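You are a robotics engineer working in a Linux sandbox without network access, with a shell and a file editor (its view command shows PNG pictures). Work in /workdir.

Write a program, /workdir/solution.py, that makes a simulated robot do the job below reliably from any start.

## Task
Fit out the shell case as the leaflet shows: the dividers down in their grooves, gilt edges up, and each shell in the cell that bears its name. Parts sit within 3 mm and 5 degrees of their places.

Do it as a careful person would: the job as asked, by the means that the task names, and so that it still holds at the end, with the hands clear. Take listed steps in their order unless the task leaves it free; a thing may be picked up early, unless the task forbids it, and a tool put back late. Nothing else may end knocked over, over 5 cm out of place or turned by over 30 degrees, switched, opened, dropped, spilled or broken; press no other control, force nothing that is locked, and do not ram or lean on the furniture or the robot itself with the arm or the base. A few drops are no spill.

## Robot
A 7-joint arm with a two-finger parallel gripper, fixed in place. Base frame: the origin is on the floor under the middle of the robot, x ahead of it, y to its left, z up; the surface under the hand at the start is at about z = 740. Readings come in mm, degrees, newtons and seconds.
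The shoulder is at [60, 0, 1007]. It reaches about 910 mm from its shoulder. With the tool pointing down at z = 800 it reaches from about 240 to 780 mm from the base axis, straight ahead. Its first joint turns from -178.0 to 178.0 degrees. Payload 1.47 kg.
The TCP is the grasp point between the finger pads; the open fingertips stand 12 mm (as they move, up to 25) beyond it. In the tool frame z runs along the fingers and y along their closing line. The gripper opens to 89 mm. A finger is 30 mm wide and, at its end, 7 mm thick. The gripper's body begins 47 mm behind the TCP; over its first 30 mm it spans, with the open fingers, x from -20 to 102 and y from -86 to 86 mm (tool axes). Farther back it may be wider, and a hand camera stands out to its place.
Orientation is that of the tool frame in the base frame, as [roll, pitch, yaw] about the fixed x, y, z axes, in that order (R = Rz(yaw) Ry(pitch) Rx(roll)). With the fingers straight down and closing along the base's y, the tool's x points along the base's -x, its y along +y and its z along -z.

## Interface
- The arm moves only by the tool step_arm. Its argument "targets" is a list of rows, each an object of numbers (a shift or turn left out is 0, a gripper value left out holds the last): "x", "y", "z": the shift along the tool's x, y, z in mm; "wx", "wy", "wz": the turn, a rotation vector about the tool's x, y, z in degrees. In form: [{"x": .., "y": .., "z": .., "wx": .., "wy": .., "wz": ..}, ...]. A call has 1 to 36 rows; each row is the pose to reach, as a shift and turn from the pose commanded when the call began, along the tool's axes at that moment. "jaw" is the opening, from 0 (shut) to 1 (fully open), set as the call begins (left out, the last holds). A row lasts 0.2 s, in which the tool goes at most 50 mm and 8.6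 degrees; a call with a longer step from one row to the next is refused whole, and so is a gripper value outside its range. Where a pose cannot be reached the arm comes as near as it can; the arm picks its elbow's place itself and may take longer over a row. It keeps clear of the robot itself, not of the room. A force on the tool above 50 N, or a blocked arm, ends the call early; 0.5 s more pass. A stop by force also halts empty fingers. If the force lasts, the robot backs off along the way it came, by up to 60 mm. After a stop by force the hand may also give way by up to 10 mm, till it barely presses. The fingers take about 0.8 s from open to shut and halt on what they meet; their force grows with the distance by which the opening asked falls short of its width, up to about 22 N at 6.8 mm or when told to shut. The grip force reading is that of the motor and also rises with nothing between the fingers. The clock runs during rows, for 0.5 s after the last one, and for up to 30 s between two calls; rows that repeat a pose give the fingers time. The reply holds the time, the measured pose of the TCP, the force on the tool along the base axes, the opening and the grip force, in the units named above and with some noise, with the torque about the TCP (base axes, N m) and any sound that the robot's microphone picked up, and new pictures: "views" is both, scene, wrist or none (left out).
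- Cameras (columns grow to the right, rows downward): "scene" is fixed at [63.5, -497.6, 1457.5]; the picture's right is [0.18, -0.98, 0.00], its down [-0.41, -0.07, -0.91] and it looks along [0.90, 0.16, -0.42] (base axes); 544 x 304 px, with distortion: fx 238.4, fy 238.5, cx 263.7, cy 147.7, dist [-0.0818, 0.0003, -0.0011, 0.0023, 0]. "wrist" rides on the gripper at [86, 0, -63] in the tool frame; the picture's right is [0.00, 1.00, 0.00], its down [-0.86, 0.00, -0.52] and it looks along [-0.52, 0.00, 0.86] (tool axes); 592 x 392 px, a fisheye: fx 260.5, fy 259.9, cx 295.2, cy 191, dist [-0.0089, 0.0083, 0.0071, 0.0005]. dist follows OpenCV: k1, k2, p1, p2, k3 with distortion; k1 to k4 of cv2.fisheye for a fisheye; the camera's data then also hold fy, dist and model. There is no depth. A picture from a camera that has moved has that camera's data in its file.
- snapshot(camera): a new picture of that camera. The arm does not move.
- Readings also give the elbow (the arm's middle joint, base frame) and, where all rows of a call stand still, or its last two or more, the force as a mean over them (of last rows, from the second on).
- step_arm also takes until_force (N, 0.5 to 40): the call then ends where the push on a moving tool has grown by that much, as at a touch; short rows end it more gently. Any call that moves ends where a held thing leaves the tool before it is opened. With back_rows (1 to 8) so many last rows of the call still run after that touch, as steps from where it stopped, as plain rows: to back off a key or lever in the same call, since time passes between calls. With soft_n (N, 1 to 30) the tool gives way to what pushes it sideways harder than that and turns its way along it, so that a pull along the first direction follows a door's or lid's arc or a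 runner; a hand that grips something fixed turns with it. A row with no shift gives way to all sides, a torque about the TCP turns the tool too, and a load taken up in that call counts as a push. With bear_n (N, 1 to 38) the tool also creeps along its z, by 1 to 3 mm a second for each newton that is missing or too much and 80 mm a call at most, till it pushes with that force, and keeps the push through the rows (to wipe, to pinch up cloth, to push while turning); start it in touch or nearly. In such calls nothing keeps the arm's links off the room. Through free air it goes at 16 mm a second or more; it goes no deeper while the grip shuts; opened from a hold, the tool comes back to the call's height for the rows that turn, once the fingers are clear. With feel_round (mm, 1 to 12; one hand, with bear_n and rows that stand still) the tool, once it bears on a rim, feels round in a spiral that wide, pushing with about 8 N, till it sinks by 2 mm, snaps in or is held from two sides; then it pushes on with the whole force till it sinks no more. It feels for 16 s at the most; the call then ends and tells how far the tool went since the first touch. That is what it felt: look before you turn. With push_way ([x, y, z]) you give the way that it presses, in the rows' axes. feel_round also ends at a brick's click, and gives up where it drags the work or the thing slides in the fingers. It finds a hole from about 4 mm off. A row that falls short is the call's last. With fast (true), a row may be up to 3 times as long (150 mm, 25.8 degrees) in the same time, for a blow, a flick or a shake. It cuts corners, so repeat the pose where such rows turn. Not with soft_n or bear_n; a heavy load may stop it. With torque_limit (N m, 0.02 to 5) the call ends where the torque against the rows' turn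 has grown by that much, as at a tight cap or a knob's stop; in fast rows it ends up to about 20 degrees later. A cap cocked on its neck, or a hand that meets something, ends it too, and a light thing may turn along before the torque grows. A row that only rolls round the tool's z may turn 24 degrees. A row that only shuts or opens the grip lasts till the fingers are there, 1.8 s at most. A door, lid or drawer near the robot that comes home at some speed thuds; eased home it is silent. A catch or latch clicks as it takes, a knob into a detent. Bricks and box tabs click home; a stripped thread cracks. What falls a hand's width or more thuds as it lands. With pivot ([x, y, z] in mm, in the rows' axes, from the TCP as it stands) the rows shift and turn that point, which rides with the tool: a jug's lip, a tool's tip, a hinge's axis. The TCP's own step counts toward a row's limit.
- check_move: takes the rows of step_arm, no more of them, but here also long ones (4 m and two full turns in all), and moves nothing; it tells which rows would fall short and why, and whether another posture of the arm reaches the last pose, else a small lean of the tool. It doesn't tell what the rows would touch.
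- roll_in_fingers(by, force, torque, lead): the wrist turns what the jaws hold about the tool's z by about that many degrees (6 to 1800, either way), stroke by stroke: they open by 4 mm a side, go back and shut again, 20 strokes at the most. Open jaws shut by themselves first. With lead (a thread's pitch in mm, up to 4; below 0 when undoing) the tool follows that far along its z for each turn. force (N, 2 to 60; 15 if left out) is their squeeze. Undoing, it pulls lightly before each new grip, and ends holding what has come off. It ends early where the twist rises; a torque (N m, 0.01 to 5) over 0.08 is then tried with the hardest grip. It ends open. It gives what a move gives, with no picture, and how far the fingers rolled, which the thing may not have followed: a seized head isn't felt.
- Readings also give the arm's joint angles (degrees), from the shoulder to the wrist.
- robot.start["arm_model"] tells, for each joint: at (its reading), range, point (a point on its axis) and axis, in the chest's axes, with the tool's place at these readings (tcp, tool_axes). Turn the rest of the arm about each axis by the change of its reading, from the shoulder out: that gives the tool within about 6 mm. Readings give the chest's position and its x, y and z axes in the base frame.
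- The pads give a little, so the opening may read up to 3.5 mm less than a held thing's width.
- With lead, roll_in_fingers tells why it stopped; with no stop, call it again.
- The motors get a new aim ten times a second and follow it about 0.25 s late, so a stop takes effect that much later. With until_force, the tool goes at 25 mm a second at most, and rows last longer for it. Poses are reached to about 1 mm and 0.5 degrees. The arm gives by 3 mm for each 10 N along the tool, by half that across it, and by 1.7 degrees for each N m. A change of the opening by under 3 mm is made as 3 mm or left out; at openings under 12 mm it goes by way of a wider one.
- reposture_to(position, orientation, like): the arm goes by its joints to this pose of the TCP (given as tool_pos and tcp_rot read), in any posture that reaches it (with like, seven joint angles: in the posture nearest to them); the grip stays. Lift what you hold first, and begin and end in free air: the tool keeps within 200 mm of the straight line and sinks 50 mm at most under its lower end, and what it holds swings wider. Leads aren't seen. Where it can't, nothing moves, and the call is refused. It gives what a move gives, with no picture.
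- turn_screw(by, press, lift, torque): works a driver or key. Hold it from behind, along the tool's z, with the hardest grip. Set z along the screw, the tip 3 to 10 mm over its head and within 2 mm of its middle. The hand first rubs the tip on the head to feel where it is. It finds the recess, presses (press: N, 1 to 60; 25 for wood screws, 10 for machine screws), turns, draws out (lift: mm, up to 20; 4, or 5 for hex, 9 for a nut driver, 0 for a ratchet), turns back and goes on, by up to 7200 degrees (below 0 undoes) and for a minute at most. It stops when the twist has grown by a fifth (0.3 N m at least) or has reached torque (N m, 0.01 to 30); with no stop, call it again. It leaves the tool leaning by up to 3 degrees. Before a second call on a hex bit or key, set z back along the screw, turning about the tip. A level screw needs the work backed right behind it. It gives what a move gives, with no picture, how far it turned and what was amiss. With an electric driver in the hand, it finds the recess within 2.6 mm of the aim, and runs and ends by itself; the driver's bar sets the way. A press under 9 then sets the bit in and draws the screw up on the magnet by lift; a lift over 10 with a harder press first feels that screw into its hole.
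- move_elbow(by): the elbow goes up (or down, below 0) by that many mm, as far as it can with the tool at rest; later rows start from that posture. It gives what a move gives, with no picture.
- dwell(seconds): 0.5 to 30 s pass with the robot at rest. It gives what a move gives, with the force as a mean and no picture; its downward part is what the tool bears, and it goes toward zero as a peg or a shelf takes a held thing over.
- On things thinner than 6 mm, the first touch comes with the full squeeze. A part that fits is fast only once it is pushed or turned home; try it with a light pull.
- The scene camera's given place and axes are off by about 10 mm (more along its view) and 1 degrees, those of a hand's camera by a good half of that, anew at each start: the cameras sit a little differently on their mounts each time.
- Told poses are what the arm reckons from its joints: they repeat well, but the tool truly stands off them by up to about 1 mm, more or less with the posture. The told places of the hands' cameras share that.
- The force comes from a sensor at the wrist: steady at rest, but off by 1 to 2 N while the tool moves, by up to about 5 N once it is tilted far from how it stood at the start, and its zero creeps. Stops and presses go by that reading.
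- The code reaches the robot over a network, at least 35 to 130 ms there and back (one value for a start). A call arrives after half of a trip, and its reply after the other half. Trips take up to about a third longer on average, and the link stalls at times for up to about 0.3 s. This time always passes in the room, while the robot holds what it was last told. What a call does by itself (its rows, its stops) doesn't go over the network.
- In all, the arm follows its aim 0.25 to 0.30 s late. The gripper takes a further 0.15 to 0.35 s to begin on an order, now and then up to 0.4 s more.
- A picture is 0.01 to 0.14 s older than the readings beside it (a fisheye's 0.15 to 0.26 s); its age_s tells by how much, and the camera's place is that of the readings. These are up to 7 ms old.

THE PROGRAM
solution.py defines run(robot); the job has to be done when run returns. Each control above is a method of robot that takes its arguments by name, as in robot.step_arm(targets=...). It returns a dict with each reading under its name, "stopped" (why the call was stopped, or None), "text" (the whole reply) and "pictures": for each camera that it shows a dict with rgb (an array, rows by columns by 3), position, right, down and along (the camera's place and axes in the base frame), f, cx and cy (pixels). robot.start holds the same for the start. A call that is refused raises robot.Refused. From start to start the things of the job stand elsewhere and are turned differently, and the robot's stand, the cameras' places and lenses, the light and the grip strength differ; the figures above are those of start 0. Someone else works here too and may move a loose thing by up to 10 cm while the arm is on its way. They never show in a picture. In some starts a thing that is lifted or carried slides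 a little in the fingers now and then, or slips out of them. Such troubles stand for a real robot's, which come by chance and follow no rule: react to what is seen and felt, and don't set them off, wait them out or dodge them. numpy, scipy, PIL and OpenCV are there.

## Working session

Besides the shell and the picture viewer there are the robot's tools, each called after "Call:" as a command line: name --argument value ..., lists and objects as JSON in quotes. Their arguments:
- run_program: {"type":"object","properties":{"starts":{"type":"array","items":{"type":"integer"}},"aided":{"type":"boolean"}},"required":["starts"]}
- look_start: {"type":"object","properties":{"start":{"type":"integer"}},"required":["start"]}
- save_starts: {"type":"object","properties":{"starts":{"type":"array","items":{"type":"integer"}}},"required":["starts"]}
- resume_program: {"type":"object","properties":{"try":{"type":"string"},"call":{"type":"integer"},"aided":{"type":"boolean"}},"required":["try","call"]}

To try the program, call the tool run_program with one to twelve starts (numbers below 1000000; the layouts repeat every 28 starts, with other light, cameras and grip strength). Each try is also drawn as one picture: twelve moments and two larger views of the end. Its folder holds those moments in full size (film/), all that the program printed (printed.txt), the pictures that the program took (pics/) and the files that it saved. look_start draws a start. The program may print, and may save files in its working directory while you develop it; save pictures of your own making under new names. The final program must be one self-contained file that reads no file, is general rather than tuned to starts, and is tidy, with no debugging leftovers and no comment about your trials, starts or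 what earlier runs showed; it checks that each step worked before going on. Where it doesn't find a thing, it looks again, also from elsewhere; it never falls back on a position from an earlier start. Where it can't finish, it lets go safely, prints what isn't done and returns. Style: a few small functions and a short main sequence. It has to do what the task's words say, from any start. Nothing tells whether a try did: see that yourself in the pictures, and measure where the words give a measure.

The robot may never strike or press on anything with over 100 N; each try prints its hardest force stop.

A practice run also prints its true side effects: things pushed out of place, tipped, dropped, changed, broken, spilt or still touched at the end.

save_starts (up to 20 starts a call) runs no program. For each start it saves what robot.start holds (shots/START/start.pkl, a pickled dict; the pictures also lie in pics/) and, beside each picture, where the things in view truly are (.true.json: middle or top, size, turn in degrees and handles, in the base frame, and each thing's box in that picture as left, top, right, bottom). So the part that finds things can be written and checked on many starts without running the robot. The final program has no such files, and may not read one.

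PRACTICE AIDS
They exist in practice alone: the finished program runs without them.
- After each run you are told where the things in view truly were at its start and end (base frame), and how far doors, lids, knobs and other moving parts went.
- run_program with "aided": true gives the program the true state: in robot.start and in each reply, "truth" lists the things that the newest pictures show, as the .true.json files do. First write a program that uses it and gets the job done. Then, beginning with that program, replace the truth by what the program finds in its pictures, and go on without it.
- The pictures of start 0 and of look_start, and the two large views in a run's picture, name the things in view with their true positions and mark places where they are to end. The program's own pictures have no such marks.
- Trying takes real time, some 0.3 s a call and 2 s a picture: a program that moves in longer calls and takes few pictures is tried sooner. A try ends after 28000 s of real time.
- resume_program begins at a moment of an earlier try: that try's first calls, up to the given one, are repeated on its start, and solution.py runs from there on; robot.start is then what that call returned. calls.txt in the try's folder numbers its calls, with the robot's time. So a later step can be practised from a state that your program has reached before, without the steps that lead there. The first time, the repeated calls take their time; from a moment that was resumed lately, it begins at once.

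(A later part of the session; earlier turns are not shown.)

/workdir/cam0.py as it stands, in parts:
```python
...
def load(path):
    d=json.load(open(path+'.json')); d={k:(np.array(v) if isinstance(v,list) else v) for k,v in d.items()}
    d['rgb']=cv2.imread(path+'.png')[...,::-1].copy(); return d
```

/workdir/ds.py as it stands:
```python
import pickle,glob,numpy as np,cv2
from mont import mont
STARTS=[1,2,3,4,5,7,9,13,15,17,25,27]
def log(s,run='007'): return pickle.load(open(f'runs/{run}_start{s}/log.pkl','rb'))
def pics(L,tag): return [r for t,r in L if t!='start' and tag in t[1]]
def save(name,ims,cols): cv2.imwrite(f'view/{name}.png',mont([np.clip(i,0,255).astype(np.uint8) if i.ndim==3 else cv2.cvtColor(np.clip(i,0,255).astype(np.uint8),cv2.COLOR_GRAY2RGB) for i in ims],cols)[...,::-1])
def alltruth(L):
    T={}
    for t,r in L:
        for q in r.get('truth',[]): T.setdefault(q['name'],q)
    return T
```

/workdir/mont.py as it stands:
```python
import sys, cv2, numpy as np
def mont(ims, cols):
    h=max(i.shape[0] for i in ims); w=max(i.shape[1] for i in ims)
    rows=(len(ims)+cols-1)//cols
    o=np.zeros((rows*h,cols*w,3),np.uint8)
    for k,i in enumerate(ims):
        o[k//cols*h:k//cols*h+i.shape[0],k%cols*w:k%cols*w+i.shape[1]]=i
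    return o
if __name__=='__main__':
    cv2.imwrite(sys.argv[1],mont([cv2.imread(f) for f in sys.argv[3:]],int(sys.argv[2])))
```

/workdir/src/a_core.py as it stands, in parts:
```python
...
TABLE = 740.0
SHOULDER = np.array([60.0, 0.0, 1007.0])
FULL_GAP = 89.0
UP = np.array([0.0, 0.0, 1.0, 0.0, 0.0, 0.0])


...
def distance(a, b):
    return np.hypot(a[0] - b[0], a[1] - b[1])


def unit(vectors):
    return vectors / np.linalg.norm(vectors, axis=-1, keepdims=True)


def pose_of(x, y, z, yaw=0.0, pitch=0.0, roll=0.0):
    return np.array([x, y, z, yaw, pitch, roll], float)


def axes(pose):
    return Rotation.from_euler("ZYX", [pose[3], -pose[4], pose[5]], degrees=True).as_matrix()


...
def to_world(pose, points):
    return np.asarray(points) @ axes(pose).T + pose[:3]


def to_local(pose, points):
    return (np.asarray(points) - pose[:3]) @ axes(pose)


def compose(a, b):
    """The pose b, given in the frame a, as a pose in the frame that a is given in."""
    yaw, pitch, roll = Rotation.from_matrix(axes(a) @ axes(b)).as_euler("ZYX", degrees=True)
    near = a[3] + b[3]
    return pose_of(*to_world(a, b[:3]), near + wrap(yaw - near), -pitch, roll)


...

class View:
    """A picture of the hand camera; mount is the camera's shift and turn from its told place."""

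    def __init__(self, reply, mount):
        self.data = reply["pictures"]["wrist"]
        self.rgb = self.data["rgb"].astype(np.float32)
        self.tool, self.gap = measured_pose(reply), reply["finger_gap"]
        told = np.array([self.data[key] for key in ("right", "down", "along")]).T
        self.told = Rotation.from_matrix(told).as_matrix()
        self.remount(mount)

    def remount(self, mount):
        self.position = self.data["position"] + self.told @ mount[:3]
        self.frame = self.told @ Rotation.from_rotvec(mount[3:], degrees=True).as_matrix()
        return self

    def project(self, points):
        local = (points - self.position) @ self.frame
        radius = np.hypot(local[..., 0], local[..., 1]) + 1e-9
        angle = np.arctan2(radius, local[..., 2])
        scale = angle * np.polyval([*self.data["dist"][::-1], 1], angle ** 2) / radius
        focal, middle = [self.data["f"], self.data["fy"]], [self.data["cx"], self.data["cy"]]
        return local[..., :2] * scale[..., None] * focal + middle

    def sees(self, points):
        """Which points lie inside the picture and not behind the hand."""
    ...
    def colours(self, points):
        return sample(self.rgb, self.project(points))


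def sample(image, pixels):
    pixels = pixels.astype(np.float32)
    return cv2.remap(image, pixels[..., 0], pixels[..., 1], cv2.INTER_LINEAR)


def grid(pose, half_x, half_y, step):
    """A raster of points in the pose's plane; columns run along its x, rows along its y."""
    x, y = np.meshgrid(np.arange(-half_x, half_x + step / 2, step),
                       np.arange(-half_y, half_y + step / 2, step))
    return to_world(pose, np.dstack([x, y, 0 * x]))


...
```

View /workdir/view/a.png

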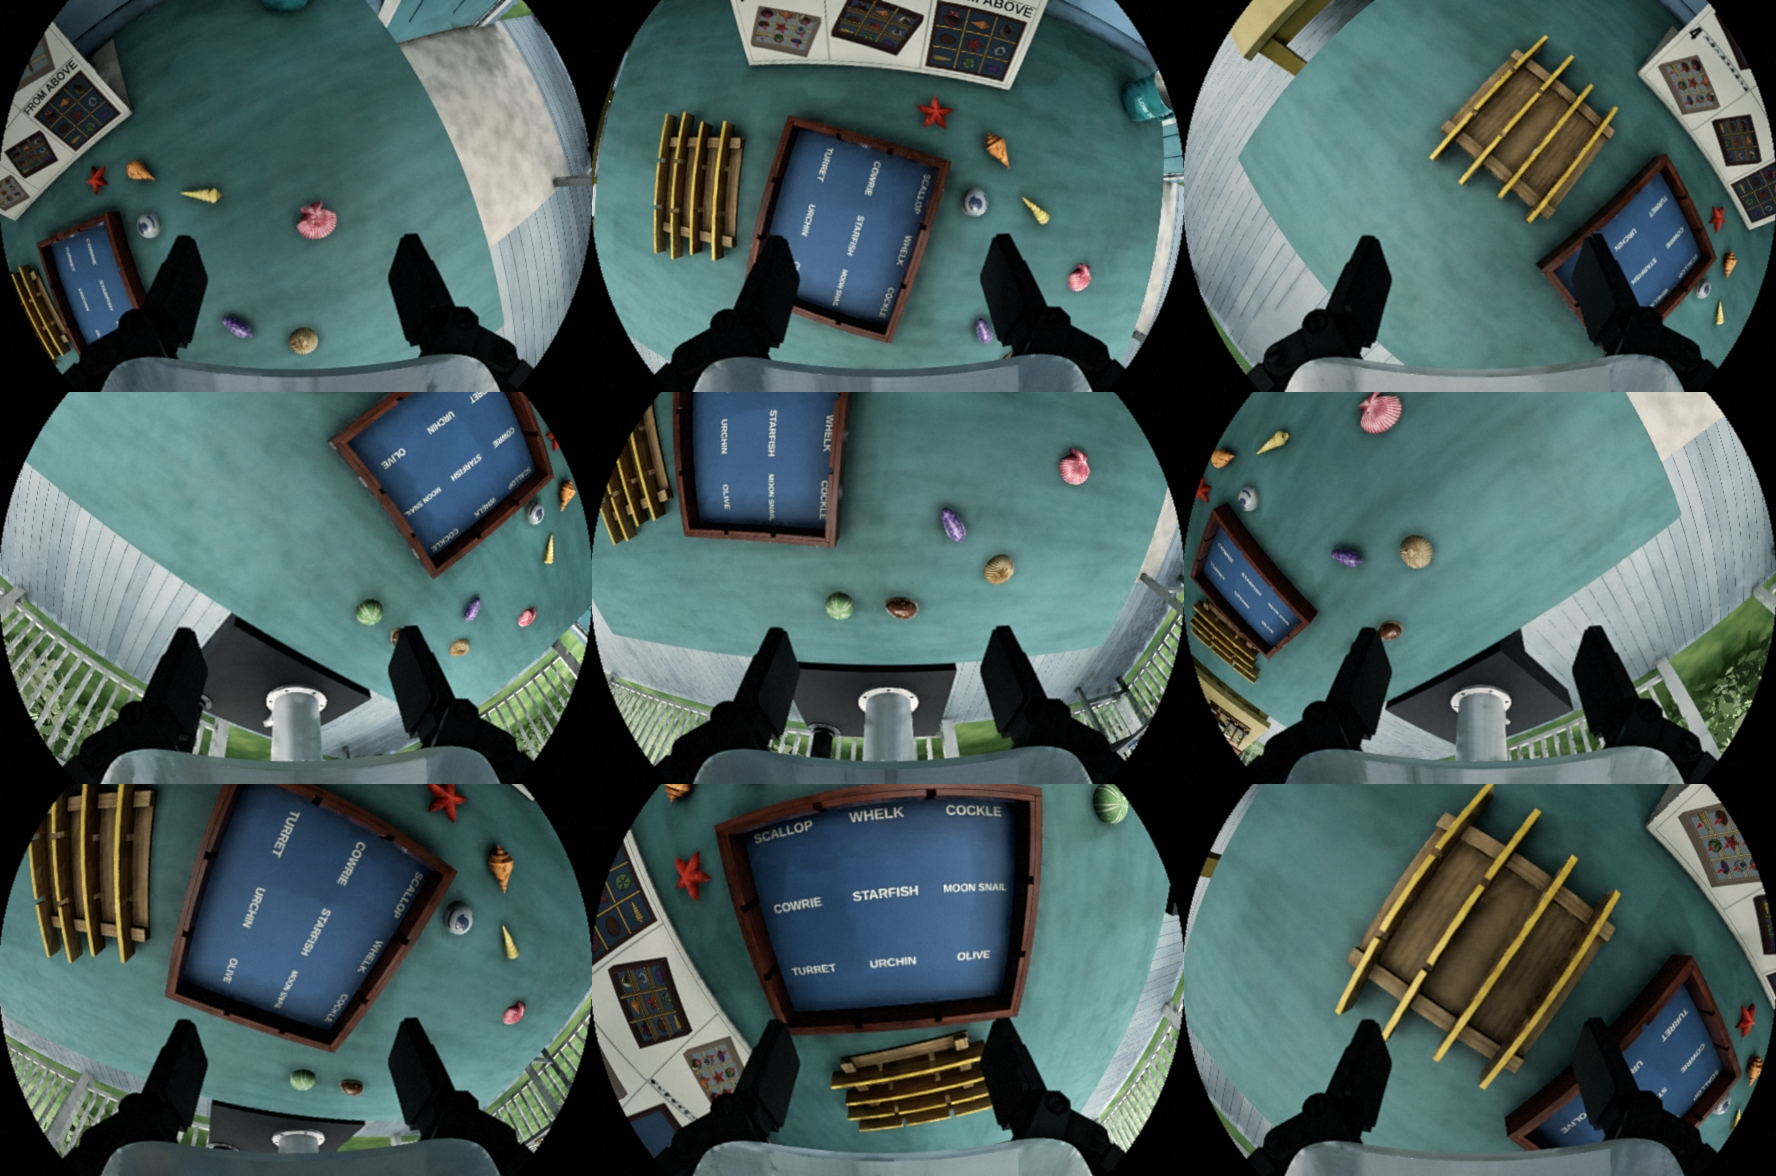

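```bash
cd /workdir && cat > t.py <<'E'
exec(open('src/a_core.py').read())
from ds import *
np.set_printoptions(precision=2,suppress=True,linewidth=200)
Z=np.zeros(6)
for s in STARTS:
    L=log(s); out=[]
    for r in pics(L,'survey')+pics(L,'case')+pics(L,'rack')+pics(L,'shell')[:3]:
        v=View(r,Z); P=grid(pose_of(520,0,740),250,600,6); m=v.sees(P); c=v.colours(P)[m]
        t=c[(c[:,1]>c[:,0]*1.2)&(c[:,1]>c[:,2]*.85)]
        out.append(np.median(t,0))
    out=np.array(out)
    print(s,'G',out[:,1].round().astype(int),'R/G',(out[:,0]/out[:,1]).mean().round(2),(out[:,0]/out[:,1]).std().round(3),'B/G',(out[:,2]/out[:,1]).mean().round(2),(out[:,2]/out[:,1]).std().round(3))
ims=[]
for s in STARTS:
    L=log(s); ims.append(pics(L,'rack')[0]['pictures']['wrist']['rgb'])
save('a',ims,3)
E
python3 t.py
```

```text
1 G [ 91 114 107 140 141 121 126 139 142 129 120 111  93 126  96 112] R/G 0.67 0.017 B/G 0.98 0.006
2 G [121 119 125 134 128 143 134 129 137 128 119 125 110 131 130 156] R/G 0.65 0.013 B/G 1.02 0.006
3 G [119 133 128 144 149 136 148 144 138 159 132 137 143 138 145 134] R/G 0.68 0.025 B/G 1.03 0.004
4 G [124 125 133 137 147 152 139 147 147 140 120 124  99 132 136 162] R/G 0.66 0.016 B/G 0.99 0.006
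5 G [125 119 112 126 140 123 130 125 116 125 114 119 108 107 140 109] R/G 0.61 0.019 B/G 1.06 0.006
7 G [113 120 139 141 149 149 158 132 130 149 139 136 142 105 132 118] R/G 0.7 0.013 B/G 0.98 0.002
9 G [112 107 104 118 138 120 125 108 125 128 102 115  91 104 105 131] R/G 0.66 0.021 B/G 0.99 0.004
13 G [120 121 117 124 146 138 135 118 119 132 118 120 118 113 143 118] R/G 0.64 0.022 B/G 0.99 0.002
15 G [122 136 142 146 168 151 153 145 137 162 140 136 135 117 155 125] R/G 0.67 0.014 B/G 0.97 0.004
17 G [106  95  94 145 134 136 117 130 147 123 114 116  74 123  84  81] R/G 0.69 0.025 B/G 0.95 0.004
25 G [115 123 125 144 151 157 146 137 126 153 133 136 106 122 140 128] R/G 0.69 0.021 B/G 0.97 0.004
27 G [107 120 126 136 144 133 136 153 137 156 128 130 121  99 100 111] R/G 0.7 0.013 B/G 0.94 0.005
```

View /workdir/view/a.png

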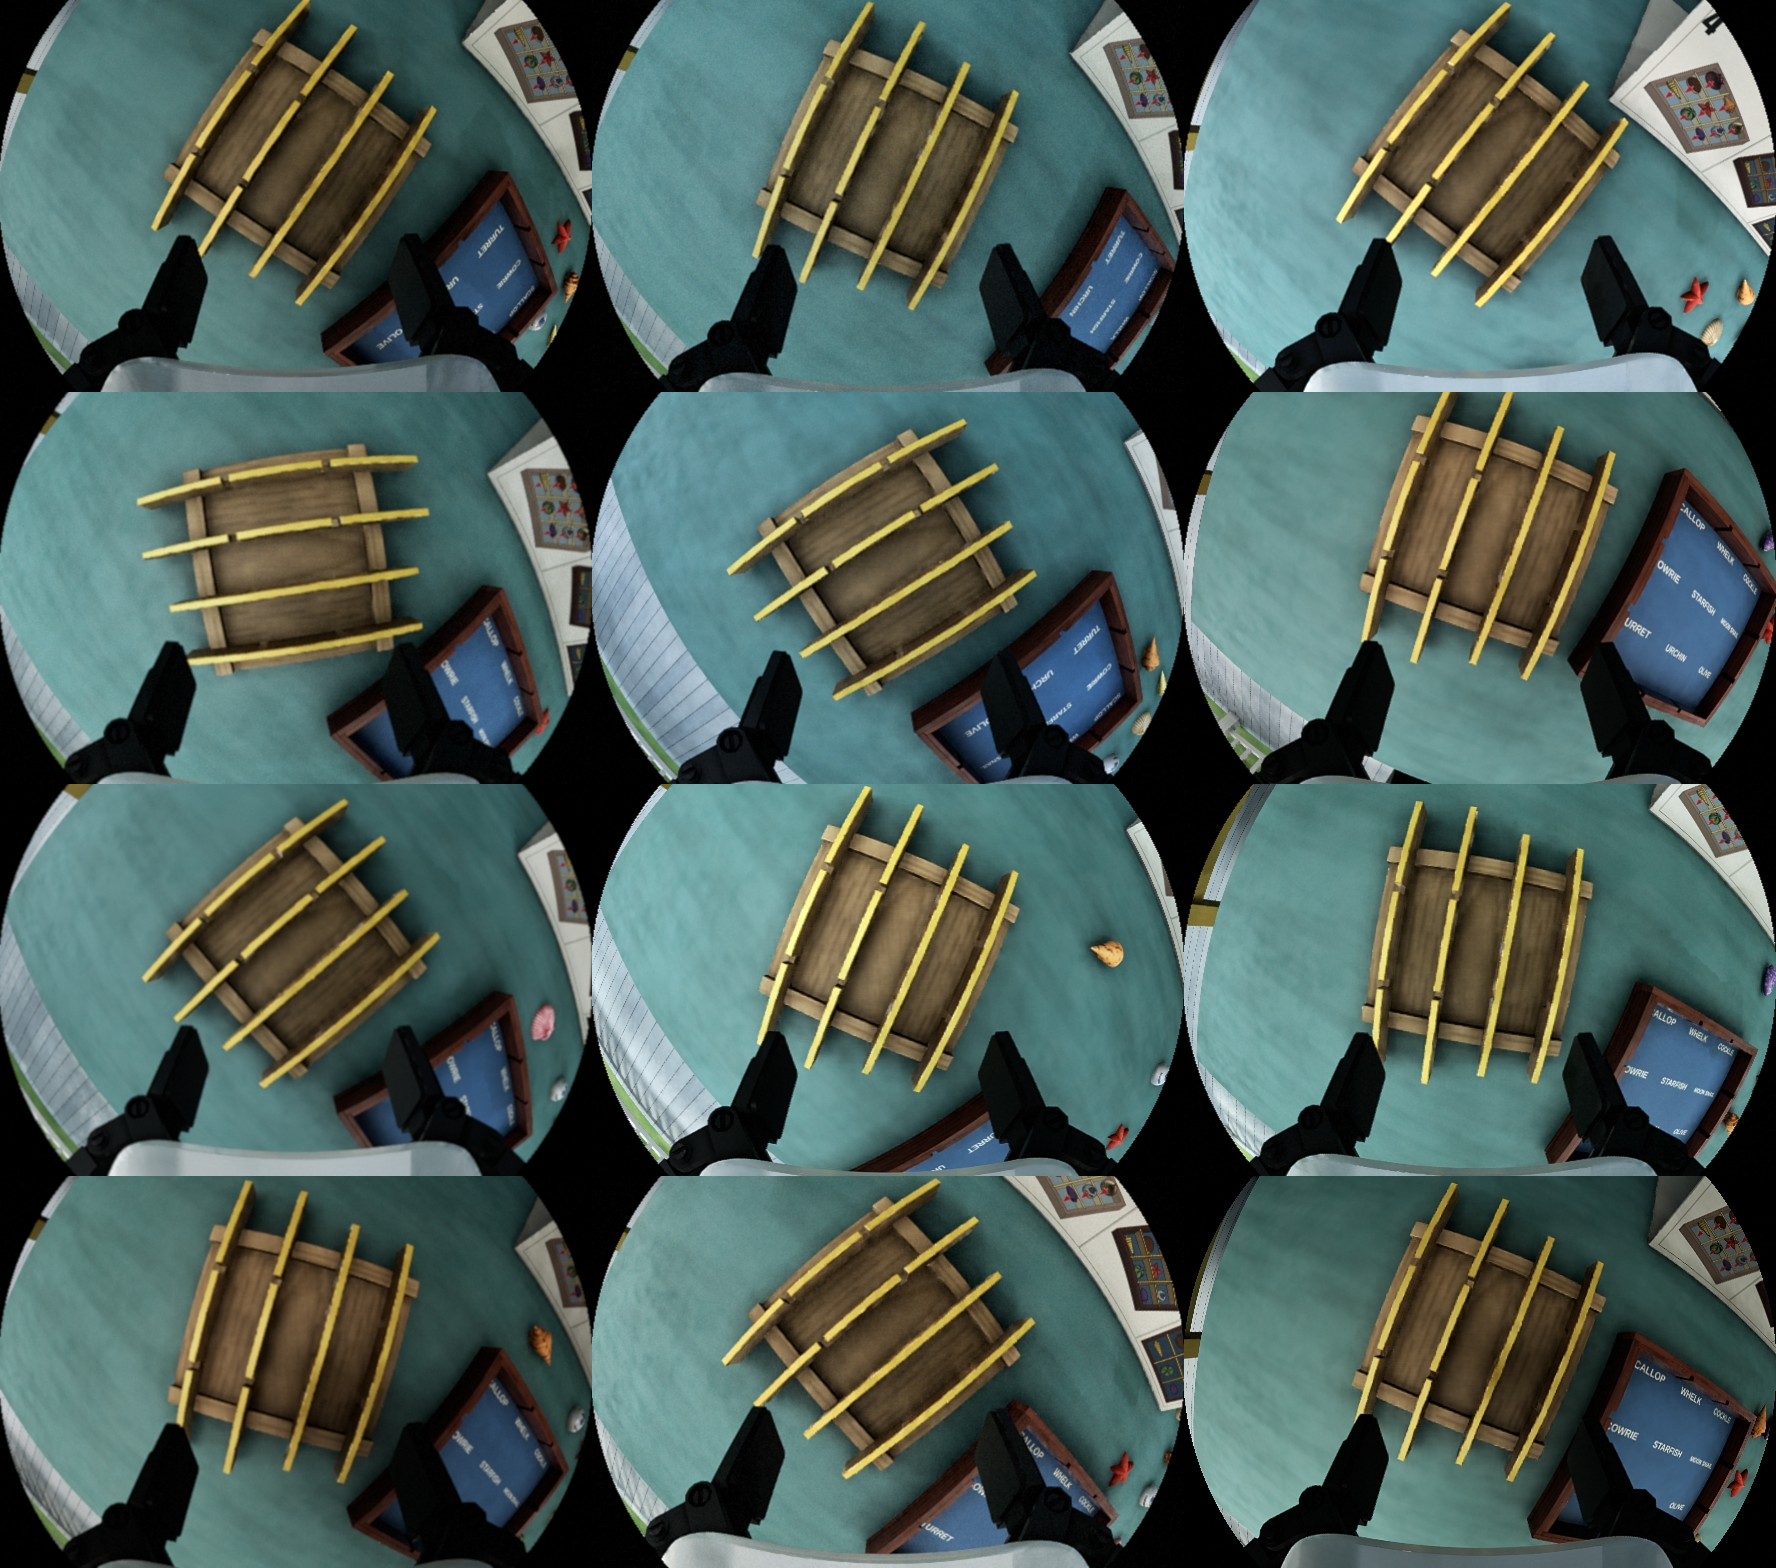

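```bash
cd /workdir && python3 - <<'E'
import re
s=open('src/a_core.py').read()
s=s.replace('''        self.rgb = self.data["rgb"].astype(np.float32)
''','''        self.rgb = balanced(self.data["rgb"].astype(np.float32))
''')
s=s.replace('''class View:
''','''def balanced(rgb):
    """The picture with its exposure and colour cast evened out on the teal table."""
    red, green, blue = rgb.transpose(2, 0, 1)
    table = (green > 40) & (green > 1.2 * red) & (np.abs(blue - green) < 0.14 * green)
    return rgb * TEAL / np.median(rgb[table], axis=0) if table.sum() > 2000 else rgb


class View:
''')
s=s.replace('''FULL_GAP = 89.0
''','''FULL_GAP = 89.0
TEAL = np.float32([86, 130, 130])
''')
open('src/a_core.py','w').write(s)
E
cat > t.py <<'E'
exec(open('src/a_core.py').read())
from ds import *
np.set_printoptions(precision=2,suppress=True,linewidth=200)
Z=np.zeros(6)
rows=[]
names=['scallop','whelk','cockle','cowrie','starfish','moon','turret','urchin','olive']
for s in STARTS:
    L=log(s); T=alltruth(L)
    for n in names:
        best=None
        for r in pics(L,'shell'):
            t=[q for q in r['truth'] if n in q['name']]
            if not t: continue
            t=t[0]; v=View(r,Z); d=distance(v.position,t['centre'])
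            if best is None or d<best[0]: best=(d,v,t)
        d,v,t=best
        rows.append(cv2.resize(v.colours(grid(pose_of(*t['centre'],t['yaw']),45,40,.5))[::-1],None,fx=1,fy=1))
save('a',rows[:81],9)
E
python3 t.py
```

```text
(no output)
```

View /workdir/view/a.png

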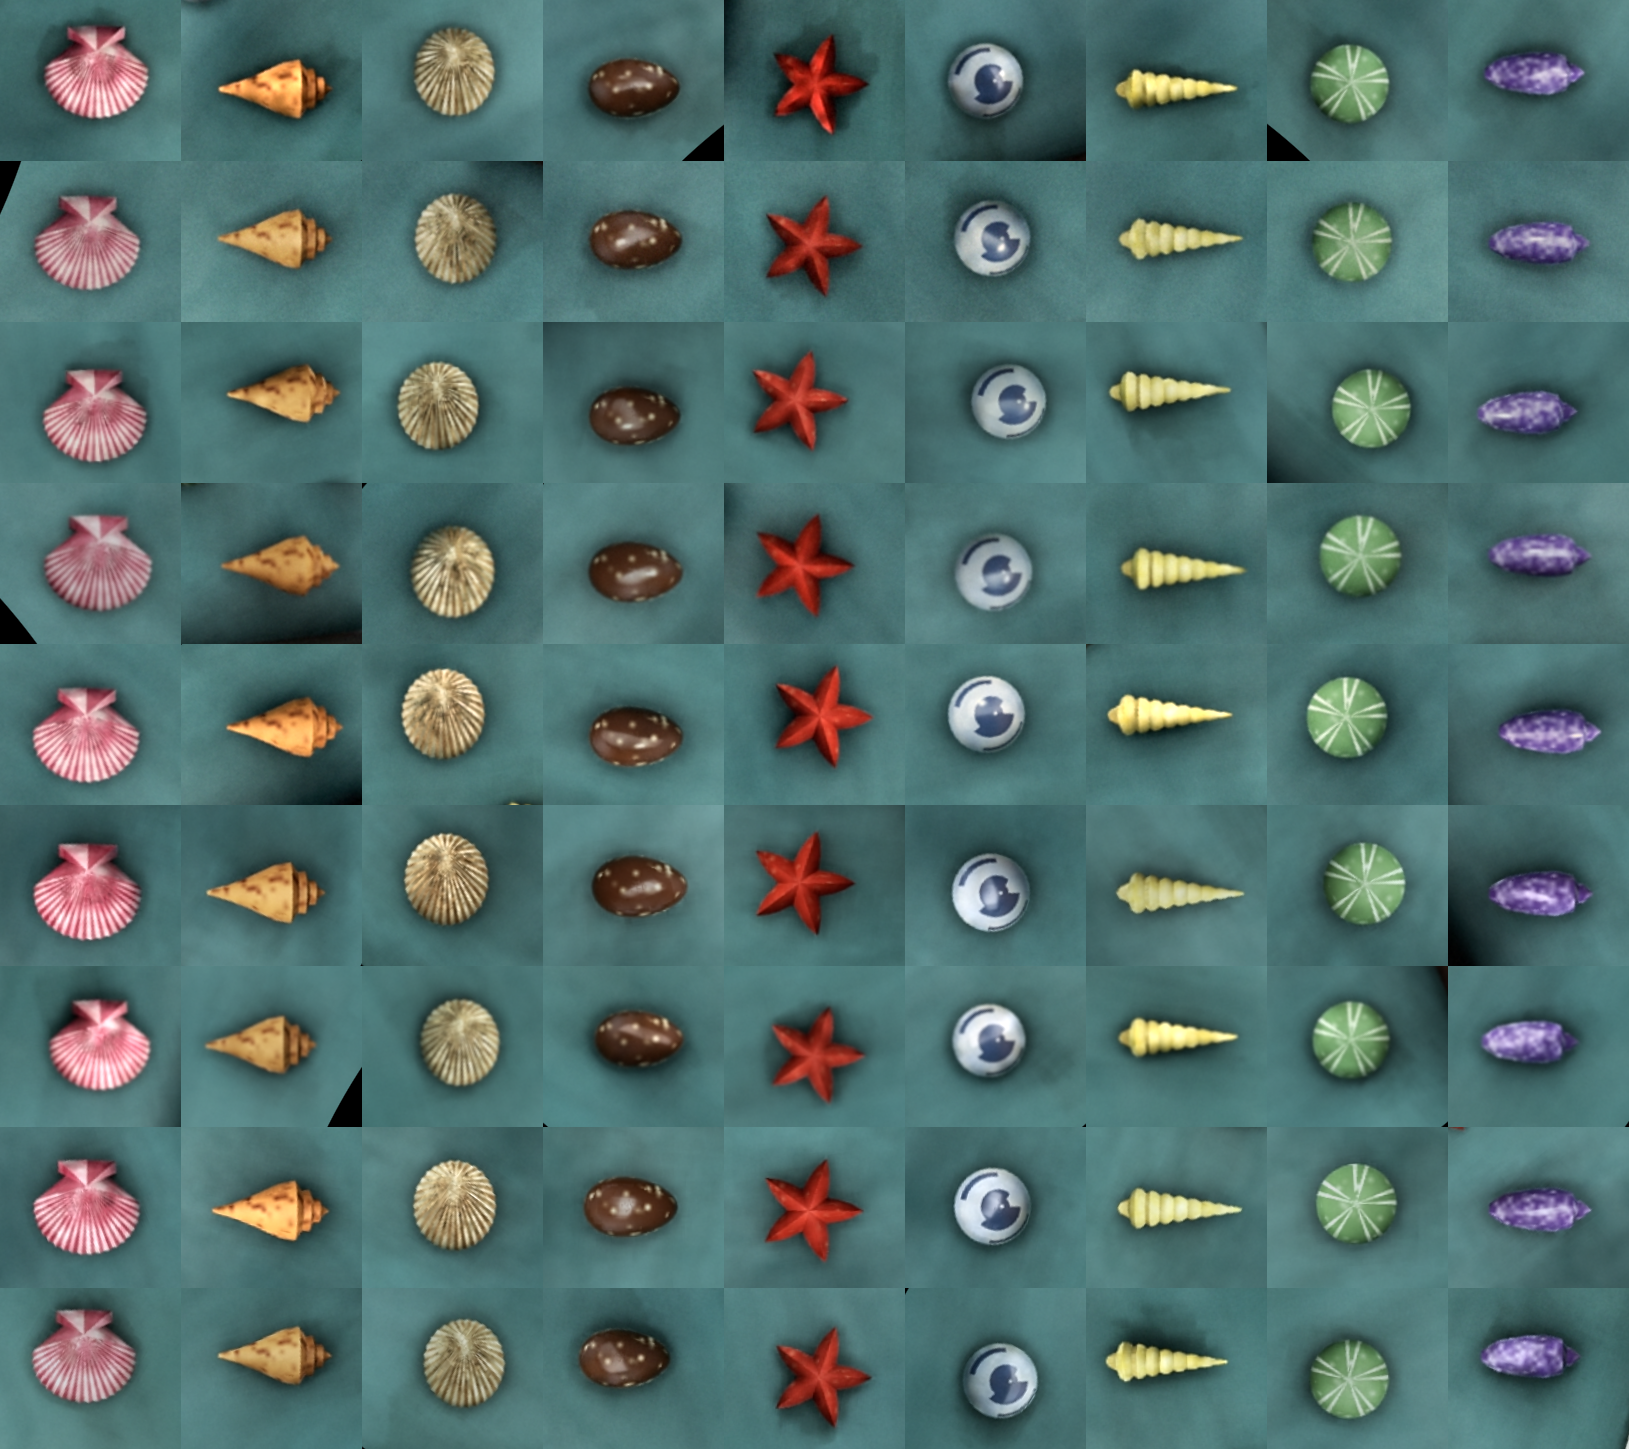

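```bash
cd /workdir && cat > t.py <<'E'
exec(open('src/a_core.py').read())
from ds import *
np.set_printoptions(precision=2,suppress=True,linewidth=200)
Z=np.zeros(6)
ims=[]
for s in (1,5,17):
    L=log(s)
    for r in pics(L,'case')[1:4]:
        v=View(r,Z); ims.append(v.rgb*1.3)
save('a',ims,3)
L=log(17); v=View(pics(L,'case')[1],Z)
R,G,B=v.rgb.transpose(2,0,1); S=R+G+B+30
save('b',[128+(R-G)*2,128+(R-B)*1.5,128+(R-G)/S*500,128+(R-B)/S*400,128+(B-G)/S*600,R*2],3)
E
python3 t.py
```

```text
(no output)
```

View /workdir/view/a.png

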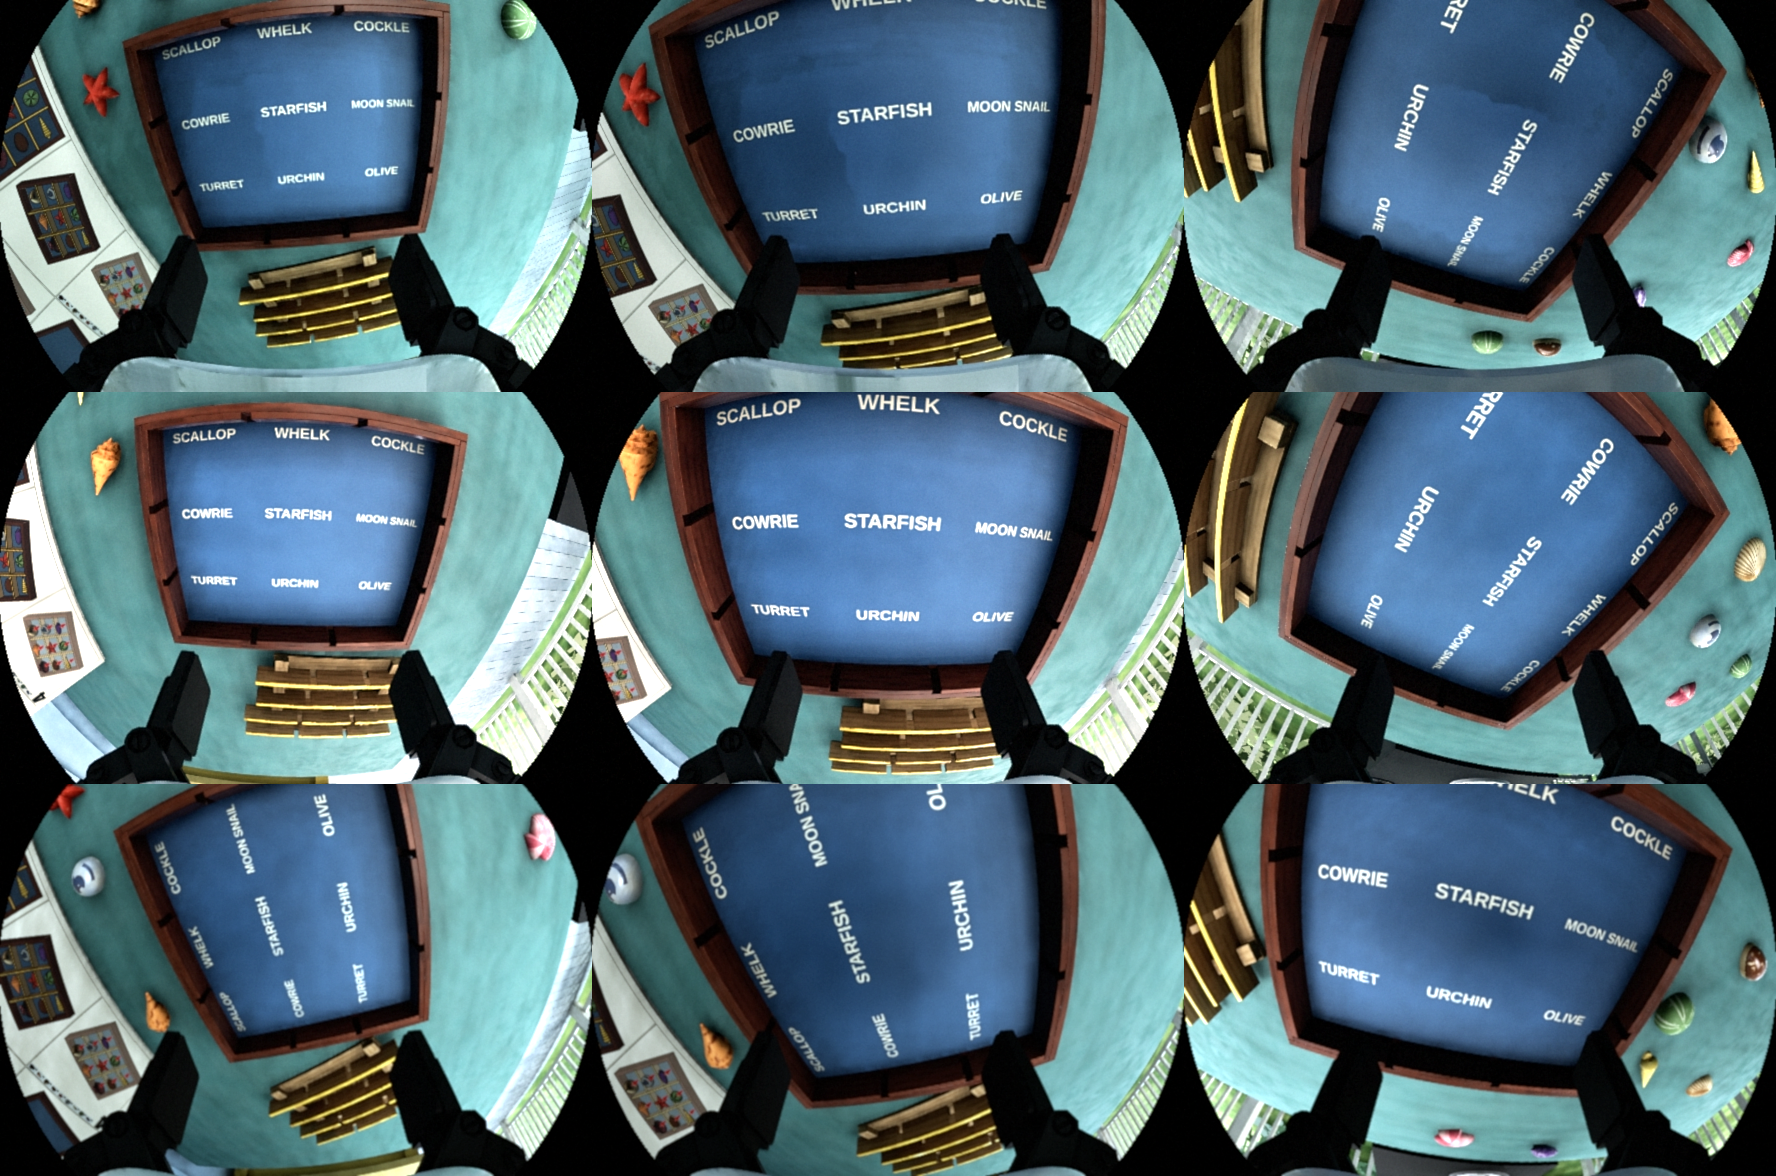

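View /workdir/view/b.png

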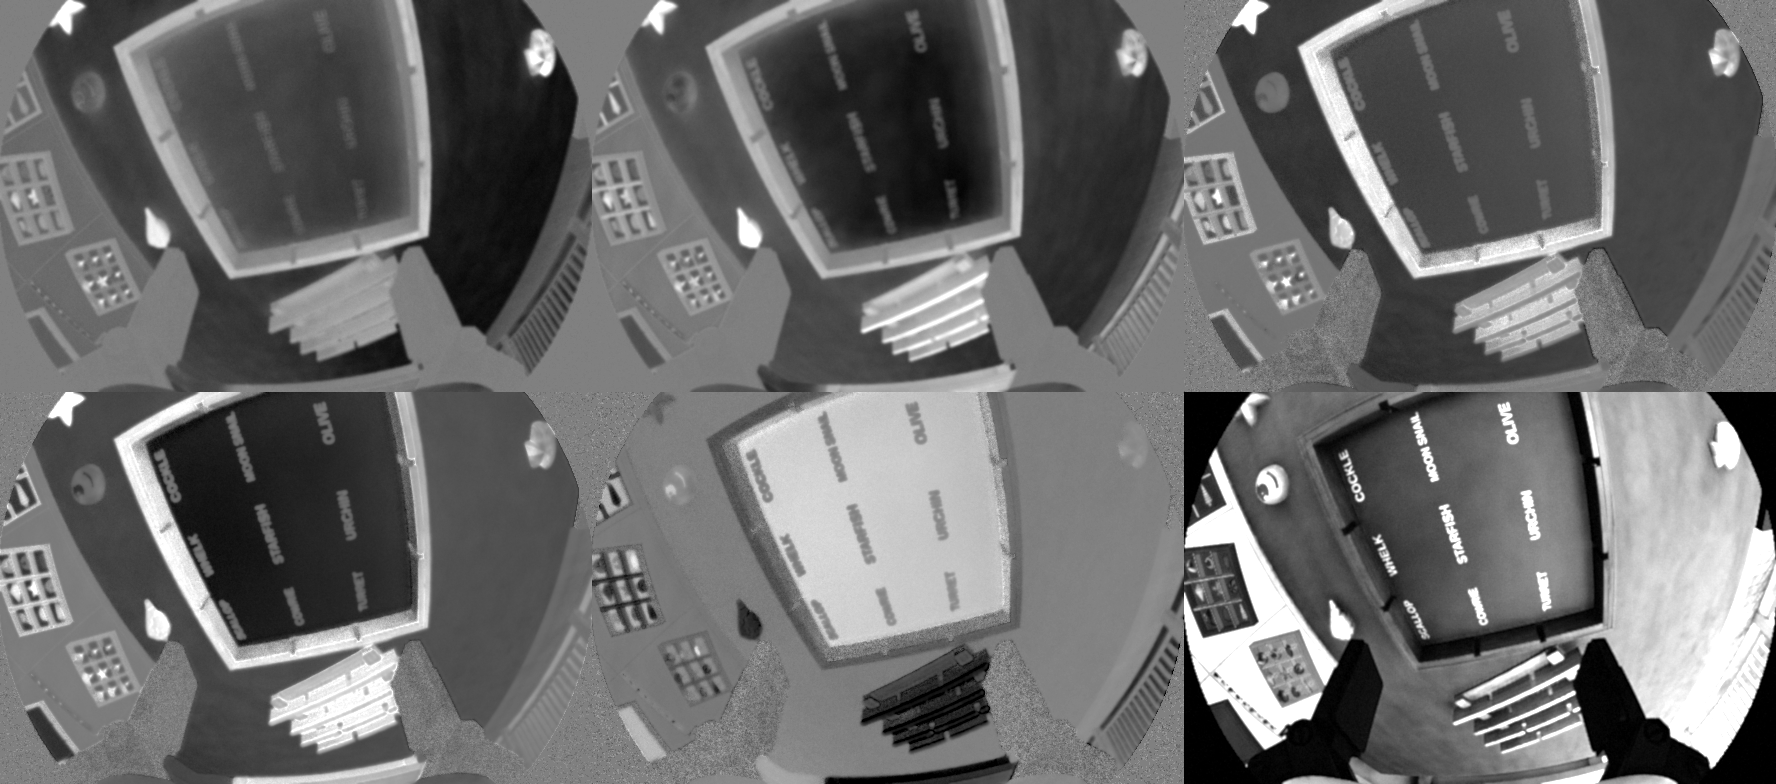

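```bash
cd /workdir && cat > src/b_fit.py <<'E'


# ---------------------------------------------------------------- fitting edges

def edge(start, end, across, channel, spacing=4.0):
    """Rows of [point, direction, across, channel]; the colour channel rises across the edge."""
    start, end = np.array(start, float), np.array(end, float)
    points = np.linspace(start, end, max(int(np.linalg.norm(end - start) / spacing) + 1, 3))
    return np.array([[point, unit(end - start), across, channel] for point in points])


def trace(view, pose, edges, reach):
    """Look within reach (pixels) of each edge point; gives points, pixels found and normals."""
    points = to_world(pose, edges[:, 0])
    pixels = view.project(points)
    along, across = (view.project(points + edges[:, i] @ axes(pose).T) - pixels for i in (1, 2))
    normals = unit(along)[:, ::-1] * [1, -1]
    normals *= np.sign(np.sum(normals * across, axis=1, keepdims=True))
    steps = np.arange(-reach - 3, reach + 3.1, 0.5)
    lines = pixels[:, None] + normals[:, None] * steps[:, None]
    profiles = np.einsum("nkc,nc->nk", sample(view.rgb, lines), edges[:, 3])
    rise = ndimage.gaussian_filter1d(profiles, 1.8, order=1)[:, 5:-5]
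    peak = rise[:, 1:-1].argmax(axis=1) + 1
    before, top, after = (rise[np.arange(len(peak)), peak + i] for i in (-1, 0, 1))
    found = view.sees(points) & (top > 1.2) & (top >= np.maximum(before, after))
    shift = steps[peak + 5] + 0.25 * (before - after) / np.minimum(before - 2 * top + after, -1e-6)
    return edges[found, 0], (pixels + normals * shift[:, None])[found], normals[found]


def fit(views, model, pose, freedom, reaches=(14, 6, 3), loose_mount=False):
    """Fit the model's edges to the views; gives the pose, the share that fits and the mount.

    Freedom is how far each value of the pose may be off, along the pose's own axes.
    """
    scale = np.r_[freedom, np.array([6, 6, 8, 1, 1, 1]) * loose_mount]
    mount, change = views[0].mount, np.zeros(12)

    def state(change):
        for view in views:
            view.remount(mount + (change * scale)[6:])
        return compose(pose, (change * scale)[:6])

    def misses(change):
        place = state(change)
        return np.concatenate([np.sum((view.project(to_world(place, points)) - pixels) * normals, 1)
                               for view, (points, pixels, normals) in zip(views, traces)])

    for reach in reaches:
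        place = state(change)
        edges = [model(to_local(place, view.position)) for view in views]
        traces = [trace(view, place, rows, reach) for view, rows in zip(views, edges)]
        change = optimize.least_squares(lambda c: np.r_[misses(c) * 6 / reach, c], change,
                                        loss="soft_l1" if reach > 4 else "cauchy", xtol=1e-4).x
    in_view = sum(view.sees(to_world(place, rows[:, 0])).sum() for view, rows in zip(views, edges))
    return state(change), np.sum(np.abs(misses(change)) < 1) / max(in_view, 12), views[0].mount
E
cat > src/c_case.py <<'E'


# ---------------------------------------------------------------- the case

RIM, FLOOR = 774.0, 746.5
OUTSIDE, INSIDE = np.array([130.0, 112.0]), np.array([118.0, 100.0])


def case_edges(eye):
    """The outline of the case and of its blue floor, as seen from eye (origin on the rim)."""
    edges = []
    for axis, side in itertools.product((0, 1), (-1, 1)):
        out, along = np.eye(3)[axis] * side, np.eye(3)[1 - axis]
        beyond = eye @ out - OUTSIDE[axis]
        for half, height, channel in (
                (OUTSIDE, RIM if beyond < 0 else TABLE, (-1, 1, 0)),
                (INSIDE, FLOOR if beyond < -12 else RIM, (1, 0, -1))):
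            middle, span = out * half[axis] + [0, 0, height - RIM], along * (half[1 - axis] - 8)
            edges.append(edge(middle - span, middle + span, out, channel))
    return np.concatenate(edges)
E
python3 - <<'E'
s=open('/workdir/src/a_core.py').read()
s=s.replace('''    def remount(self, mount):
''','''    def remount(self, mount):
        self.mount = mount
''')
open('/workdir/src/a_core.py','w').write(s)
E
cat > lib.py <<'E'
import glob
for f in sorted(glob.glob('src/[a-w]_*.py')): exec(compile(open(f).read(),f,'exec'))
from ds import *
np.set_printoptions(precision=2,suppress=True,linewidth=200)
Z=np.zeros(6)
def tpose(r,name,z=None):
    t=[q for q in r['truth'] if name in q['name']][0]
    return pose_of(*t['centre'][:2],t['centre'][2] if z is None else z,t['yaw'])
E
cat > t.py <<'E'
from lib import *
import time
M={}
for s in STARTS:
    L=log(s); R=pics(L,'case')
    if s==13: R=R[2:]
    V=[View(r,Z) for r in R]; t=tpose(R[-1],'shell case',RIM); t0=time.time()
    p,q,m=fit(V,case_edges,t,[10,10,0,3,0,0],(20,10,5,3),True)
    E=np.array([fit([v],case_edges,p,[10,10,0,3,0,0],(5,3))[0]-p for v in V])[:,[0,1,3]]
    print(s,(p-t)[[0,1,3]],round(q,2),m,'per view',E.std(0),np.abs(E).max(0),round(time.time()-t0,1))
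    M[s]=(m,p)
pickle.dump(M,open('mounts.pkl','wb'))
E
python3 t.py
```

```text
1 [ 0.51 -1.28  0.25] 0.9 [-1.03  3.19 -4.44 -0.68  0.13 -0.06] per view [0.16 0.12 0.03] [0.29 0.23 0.07] 0.5
2 [0.32 2.19 0.66] 0.92 [-1.9   0.42 -2.77 -0.24  0.82 -0.36] per view [0.25 0.08 0.06] [0.48 0.16 0.1 ] 0.5
3 [ 0.99 -1.44  0.32] 0.99 [-5.03  2.45 -5.06 -0.32 -0.46  0.33] per view [0.13 0.11 0.03] [0.21 0.16 0.06] 0.4
4 [-0.94 -1.39  0.48] 0.92 [-0.38 -0.93 -0.24  0.34  1.47 -0.54] per view [0.1  0.19 0.02] [0.18 0.42 0.03] 0.4
5 [ 0.79 -1.12  0.41] 0.92 [-3.83 -6.03 -3.62  0.03  0.61 -0.31] per view [0.05 0.17 0.03] [0.1  0.39 0.05] 0.5
7 [0.79 0.95 0.34] 0.98 [-3.31 -1.09  0.9  -0.1  -0.49 -0.89] per view [0.08 0.12 0.02] [0.11 0.19 0.04] 0.4
9 [-1.51 -0.28  0.08] 0.91 [  0.04   0.68 -10.66  -0.29  -0.11  -0.14] per view [0.2  0.14 0.03] [0.32 0.24 0.07] 0.5
13 [0.44 0.21 0.06] 0.94 [-1.1  -1.99 -2.19 -0.23  0.41 -0.3 ] per view [0.12 0.11 0.04] [0.18 0.22 0.06] 0.3
15 [-1.69  0.59  0.21] 0.99 [ 2.72 -1.68 -6.18  0.1   0.31  0.2 ] per view [0.09 0.1  0.02] [0.17 0.16 0.04] 0.4
17 [ 1.9   0.77 -0.19] 0.98 [ 0.06  0.55  3.23 -0.06  0.37  0.26] per view [0.11 0.18 0.03] [0.23 0.39 0.04] 0.4
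25 [-1.13 -1.29 -0.2 ] 0.92 [ 3.44  6.39  1.7  -0.25  0.13 -0.14] per view [0.15 0.13 0.02] [0.29 0.3  0.03] 0.4
27 [ 0.45 -0.99  0.43] 0.98 [-0.36  2.73 -5.9   0.23  0.39 -0.82] per view [0.08 0.07 0.03] [0.1  0.11 0.04] 0.4
```

```bash
cd /workdir && cat > t.py <<'E'
from lib import *
M=pickle.load(open('mounts.pkl','rb'))
out=[]
for s in STARTS:
    L=log(s); R=pics(L,'case')
    if s==13: continue
    m,p=M[s]; V=[View(r,m) for r in R]
    T=[trace(v,p,case_edges(to_local(p,v.position)),3) for v in V]
    def f(x):
        res=[]
        E=x[14:].reshape(-1,6)
        for v,(P,q,n),e in zip(V,T,E):
            v.remount(m+x[:6]+e); P=P.copy()
            for ax in (0,1):
                o=np.abs(np.abs(P[:,ax])-OUTSIDE[ax])<1e-6; i=np.abs(np.abs(P[:,ax])-INSIDE[ax])<1e-6
                P[o,ax]+=np.sign(P[o,ax])*x[9+ax]; P[i,ax]+=np.sign(P[i,ax])*x[11+ax]
            P[np.abs(P[:,2]-(FLOOR-RIM))<1e-6,2]+=x[13]
            res.append(((v.project(to_world(p+[x[6],x[7],0,x[8],0,0],P))-q)*n).sum(1)/.3)
        return np.r_[np.concatenate(res),x[:14]*.01,(E/[.15,.15,.15,.04,.04,.04]).ravel()*3]
    r=optimize.least_squares(f,np.zeros(14+6*len(V)),loss='cauchy',x_scale='jac')
    print(s,r.x[:14],np.median(np.abs(r.fun))*.3); out.append(r.x[:14])
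print(np.mean(out,0),np.std(out,0))
E
python3 t.py
```

```text
1 [ 0.11  0.01 -0.07  0.05  0.02  0.1   0.57 -0.29 -0.12  0.05  0.07  0.19  0.22  0.03] 0.11771316696104323
2 [ 0.08  0.07  0.04 -0.07 -0.04  0.31  0.66  0.04 -0.28 -0.01 -0.05 -0.1  -0.05  0.39] 0.1529972840559358
3 [-0.56  0.21  0.01 -0.03  0.28 -0.31 -0.15  0.53  0.41 -0.11 -0.04 -0.13 -0.01  0.4 ] 0.10277489660640415
4 [-0.06 -0.04  0.34 -0.04  0.16 -0.34 -0.18  0.31  0.38 -0.53 -0.37 -0.19 -0.11  0.48] 0.1586826579781723
5 [ 0.8   0.08 -0.21 -0.05 -0.35  0.41  0.31  0.35 -0.52 -0.02  0.06  0.17  0.19  0.1 ] 0.11884556565191161
7 [ 0.48  0.05  0.07  0.01 -0.2   0.38  0.01  0.13 -0.45 -0.14 -0.02 -0.07 -0.07  0.24] 0.0977428144921581
9 [-0.79  0.07 -0.93 -0.08  0.42 -0.78  0.1   0.17  0.96  0.54  0.44  0.51  0.31  0.54] 0.1408878799405054
15 [-0.58  0.15 -0.1   0.07  0.26 -0.31  0.05  0.42  0.35  0.07  0.11 -0.01 -0.1   0.3 ] 0.1076147925897988
17 [ 0.35  0.03  0.06  0.01 -0.11  0.03  0.15  0.19 -0.11 -0.34 -0.19  0.01  0.08  0.31] 0.12574845320425546
25 [ 0.51  0.19 -0.17  0.05 -0.14  0.16 -0.   -0.15 -0.2   0.1   0.11  0.17  0.19  0.13] 0.11501693495198359
27 [ 0.24  0.1   0.6   0.04 -0.1   0.18  0.06 -0.02 -0.21 -0.48 -0.32 -0.41 -0.33  0.13] 0.08852128080075859
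[ 0.05  0.08 -0.03 -0.    0.02 -0.02  0.14  0.15  0.02 -0.08 -0.02  0.01  0.03  0.28] [0.48 0.07 0.36 0.05 0.22 0.36 0.26 0.24 0.43 0.29 0.21 0.23 0.18 0.16]
```

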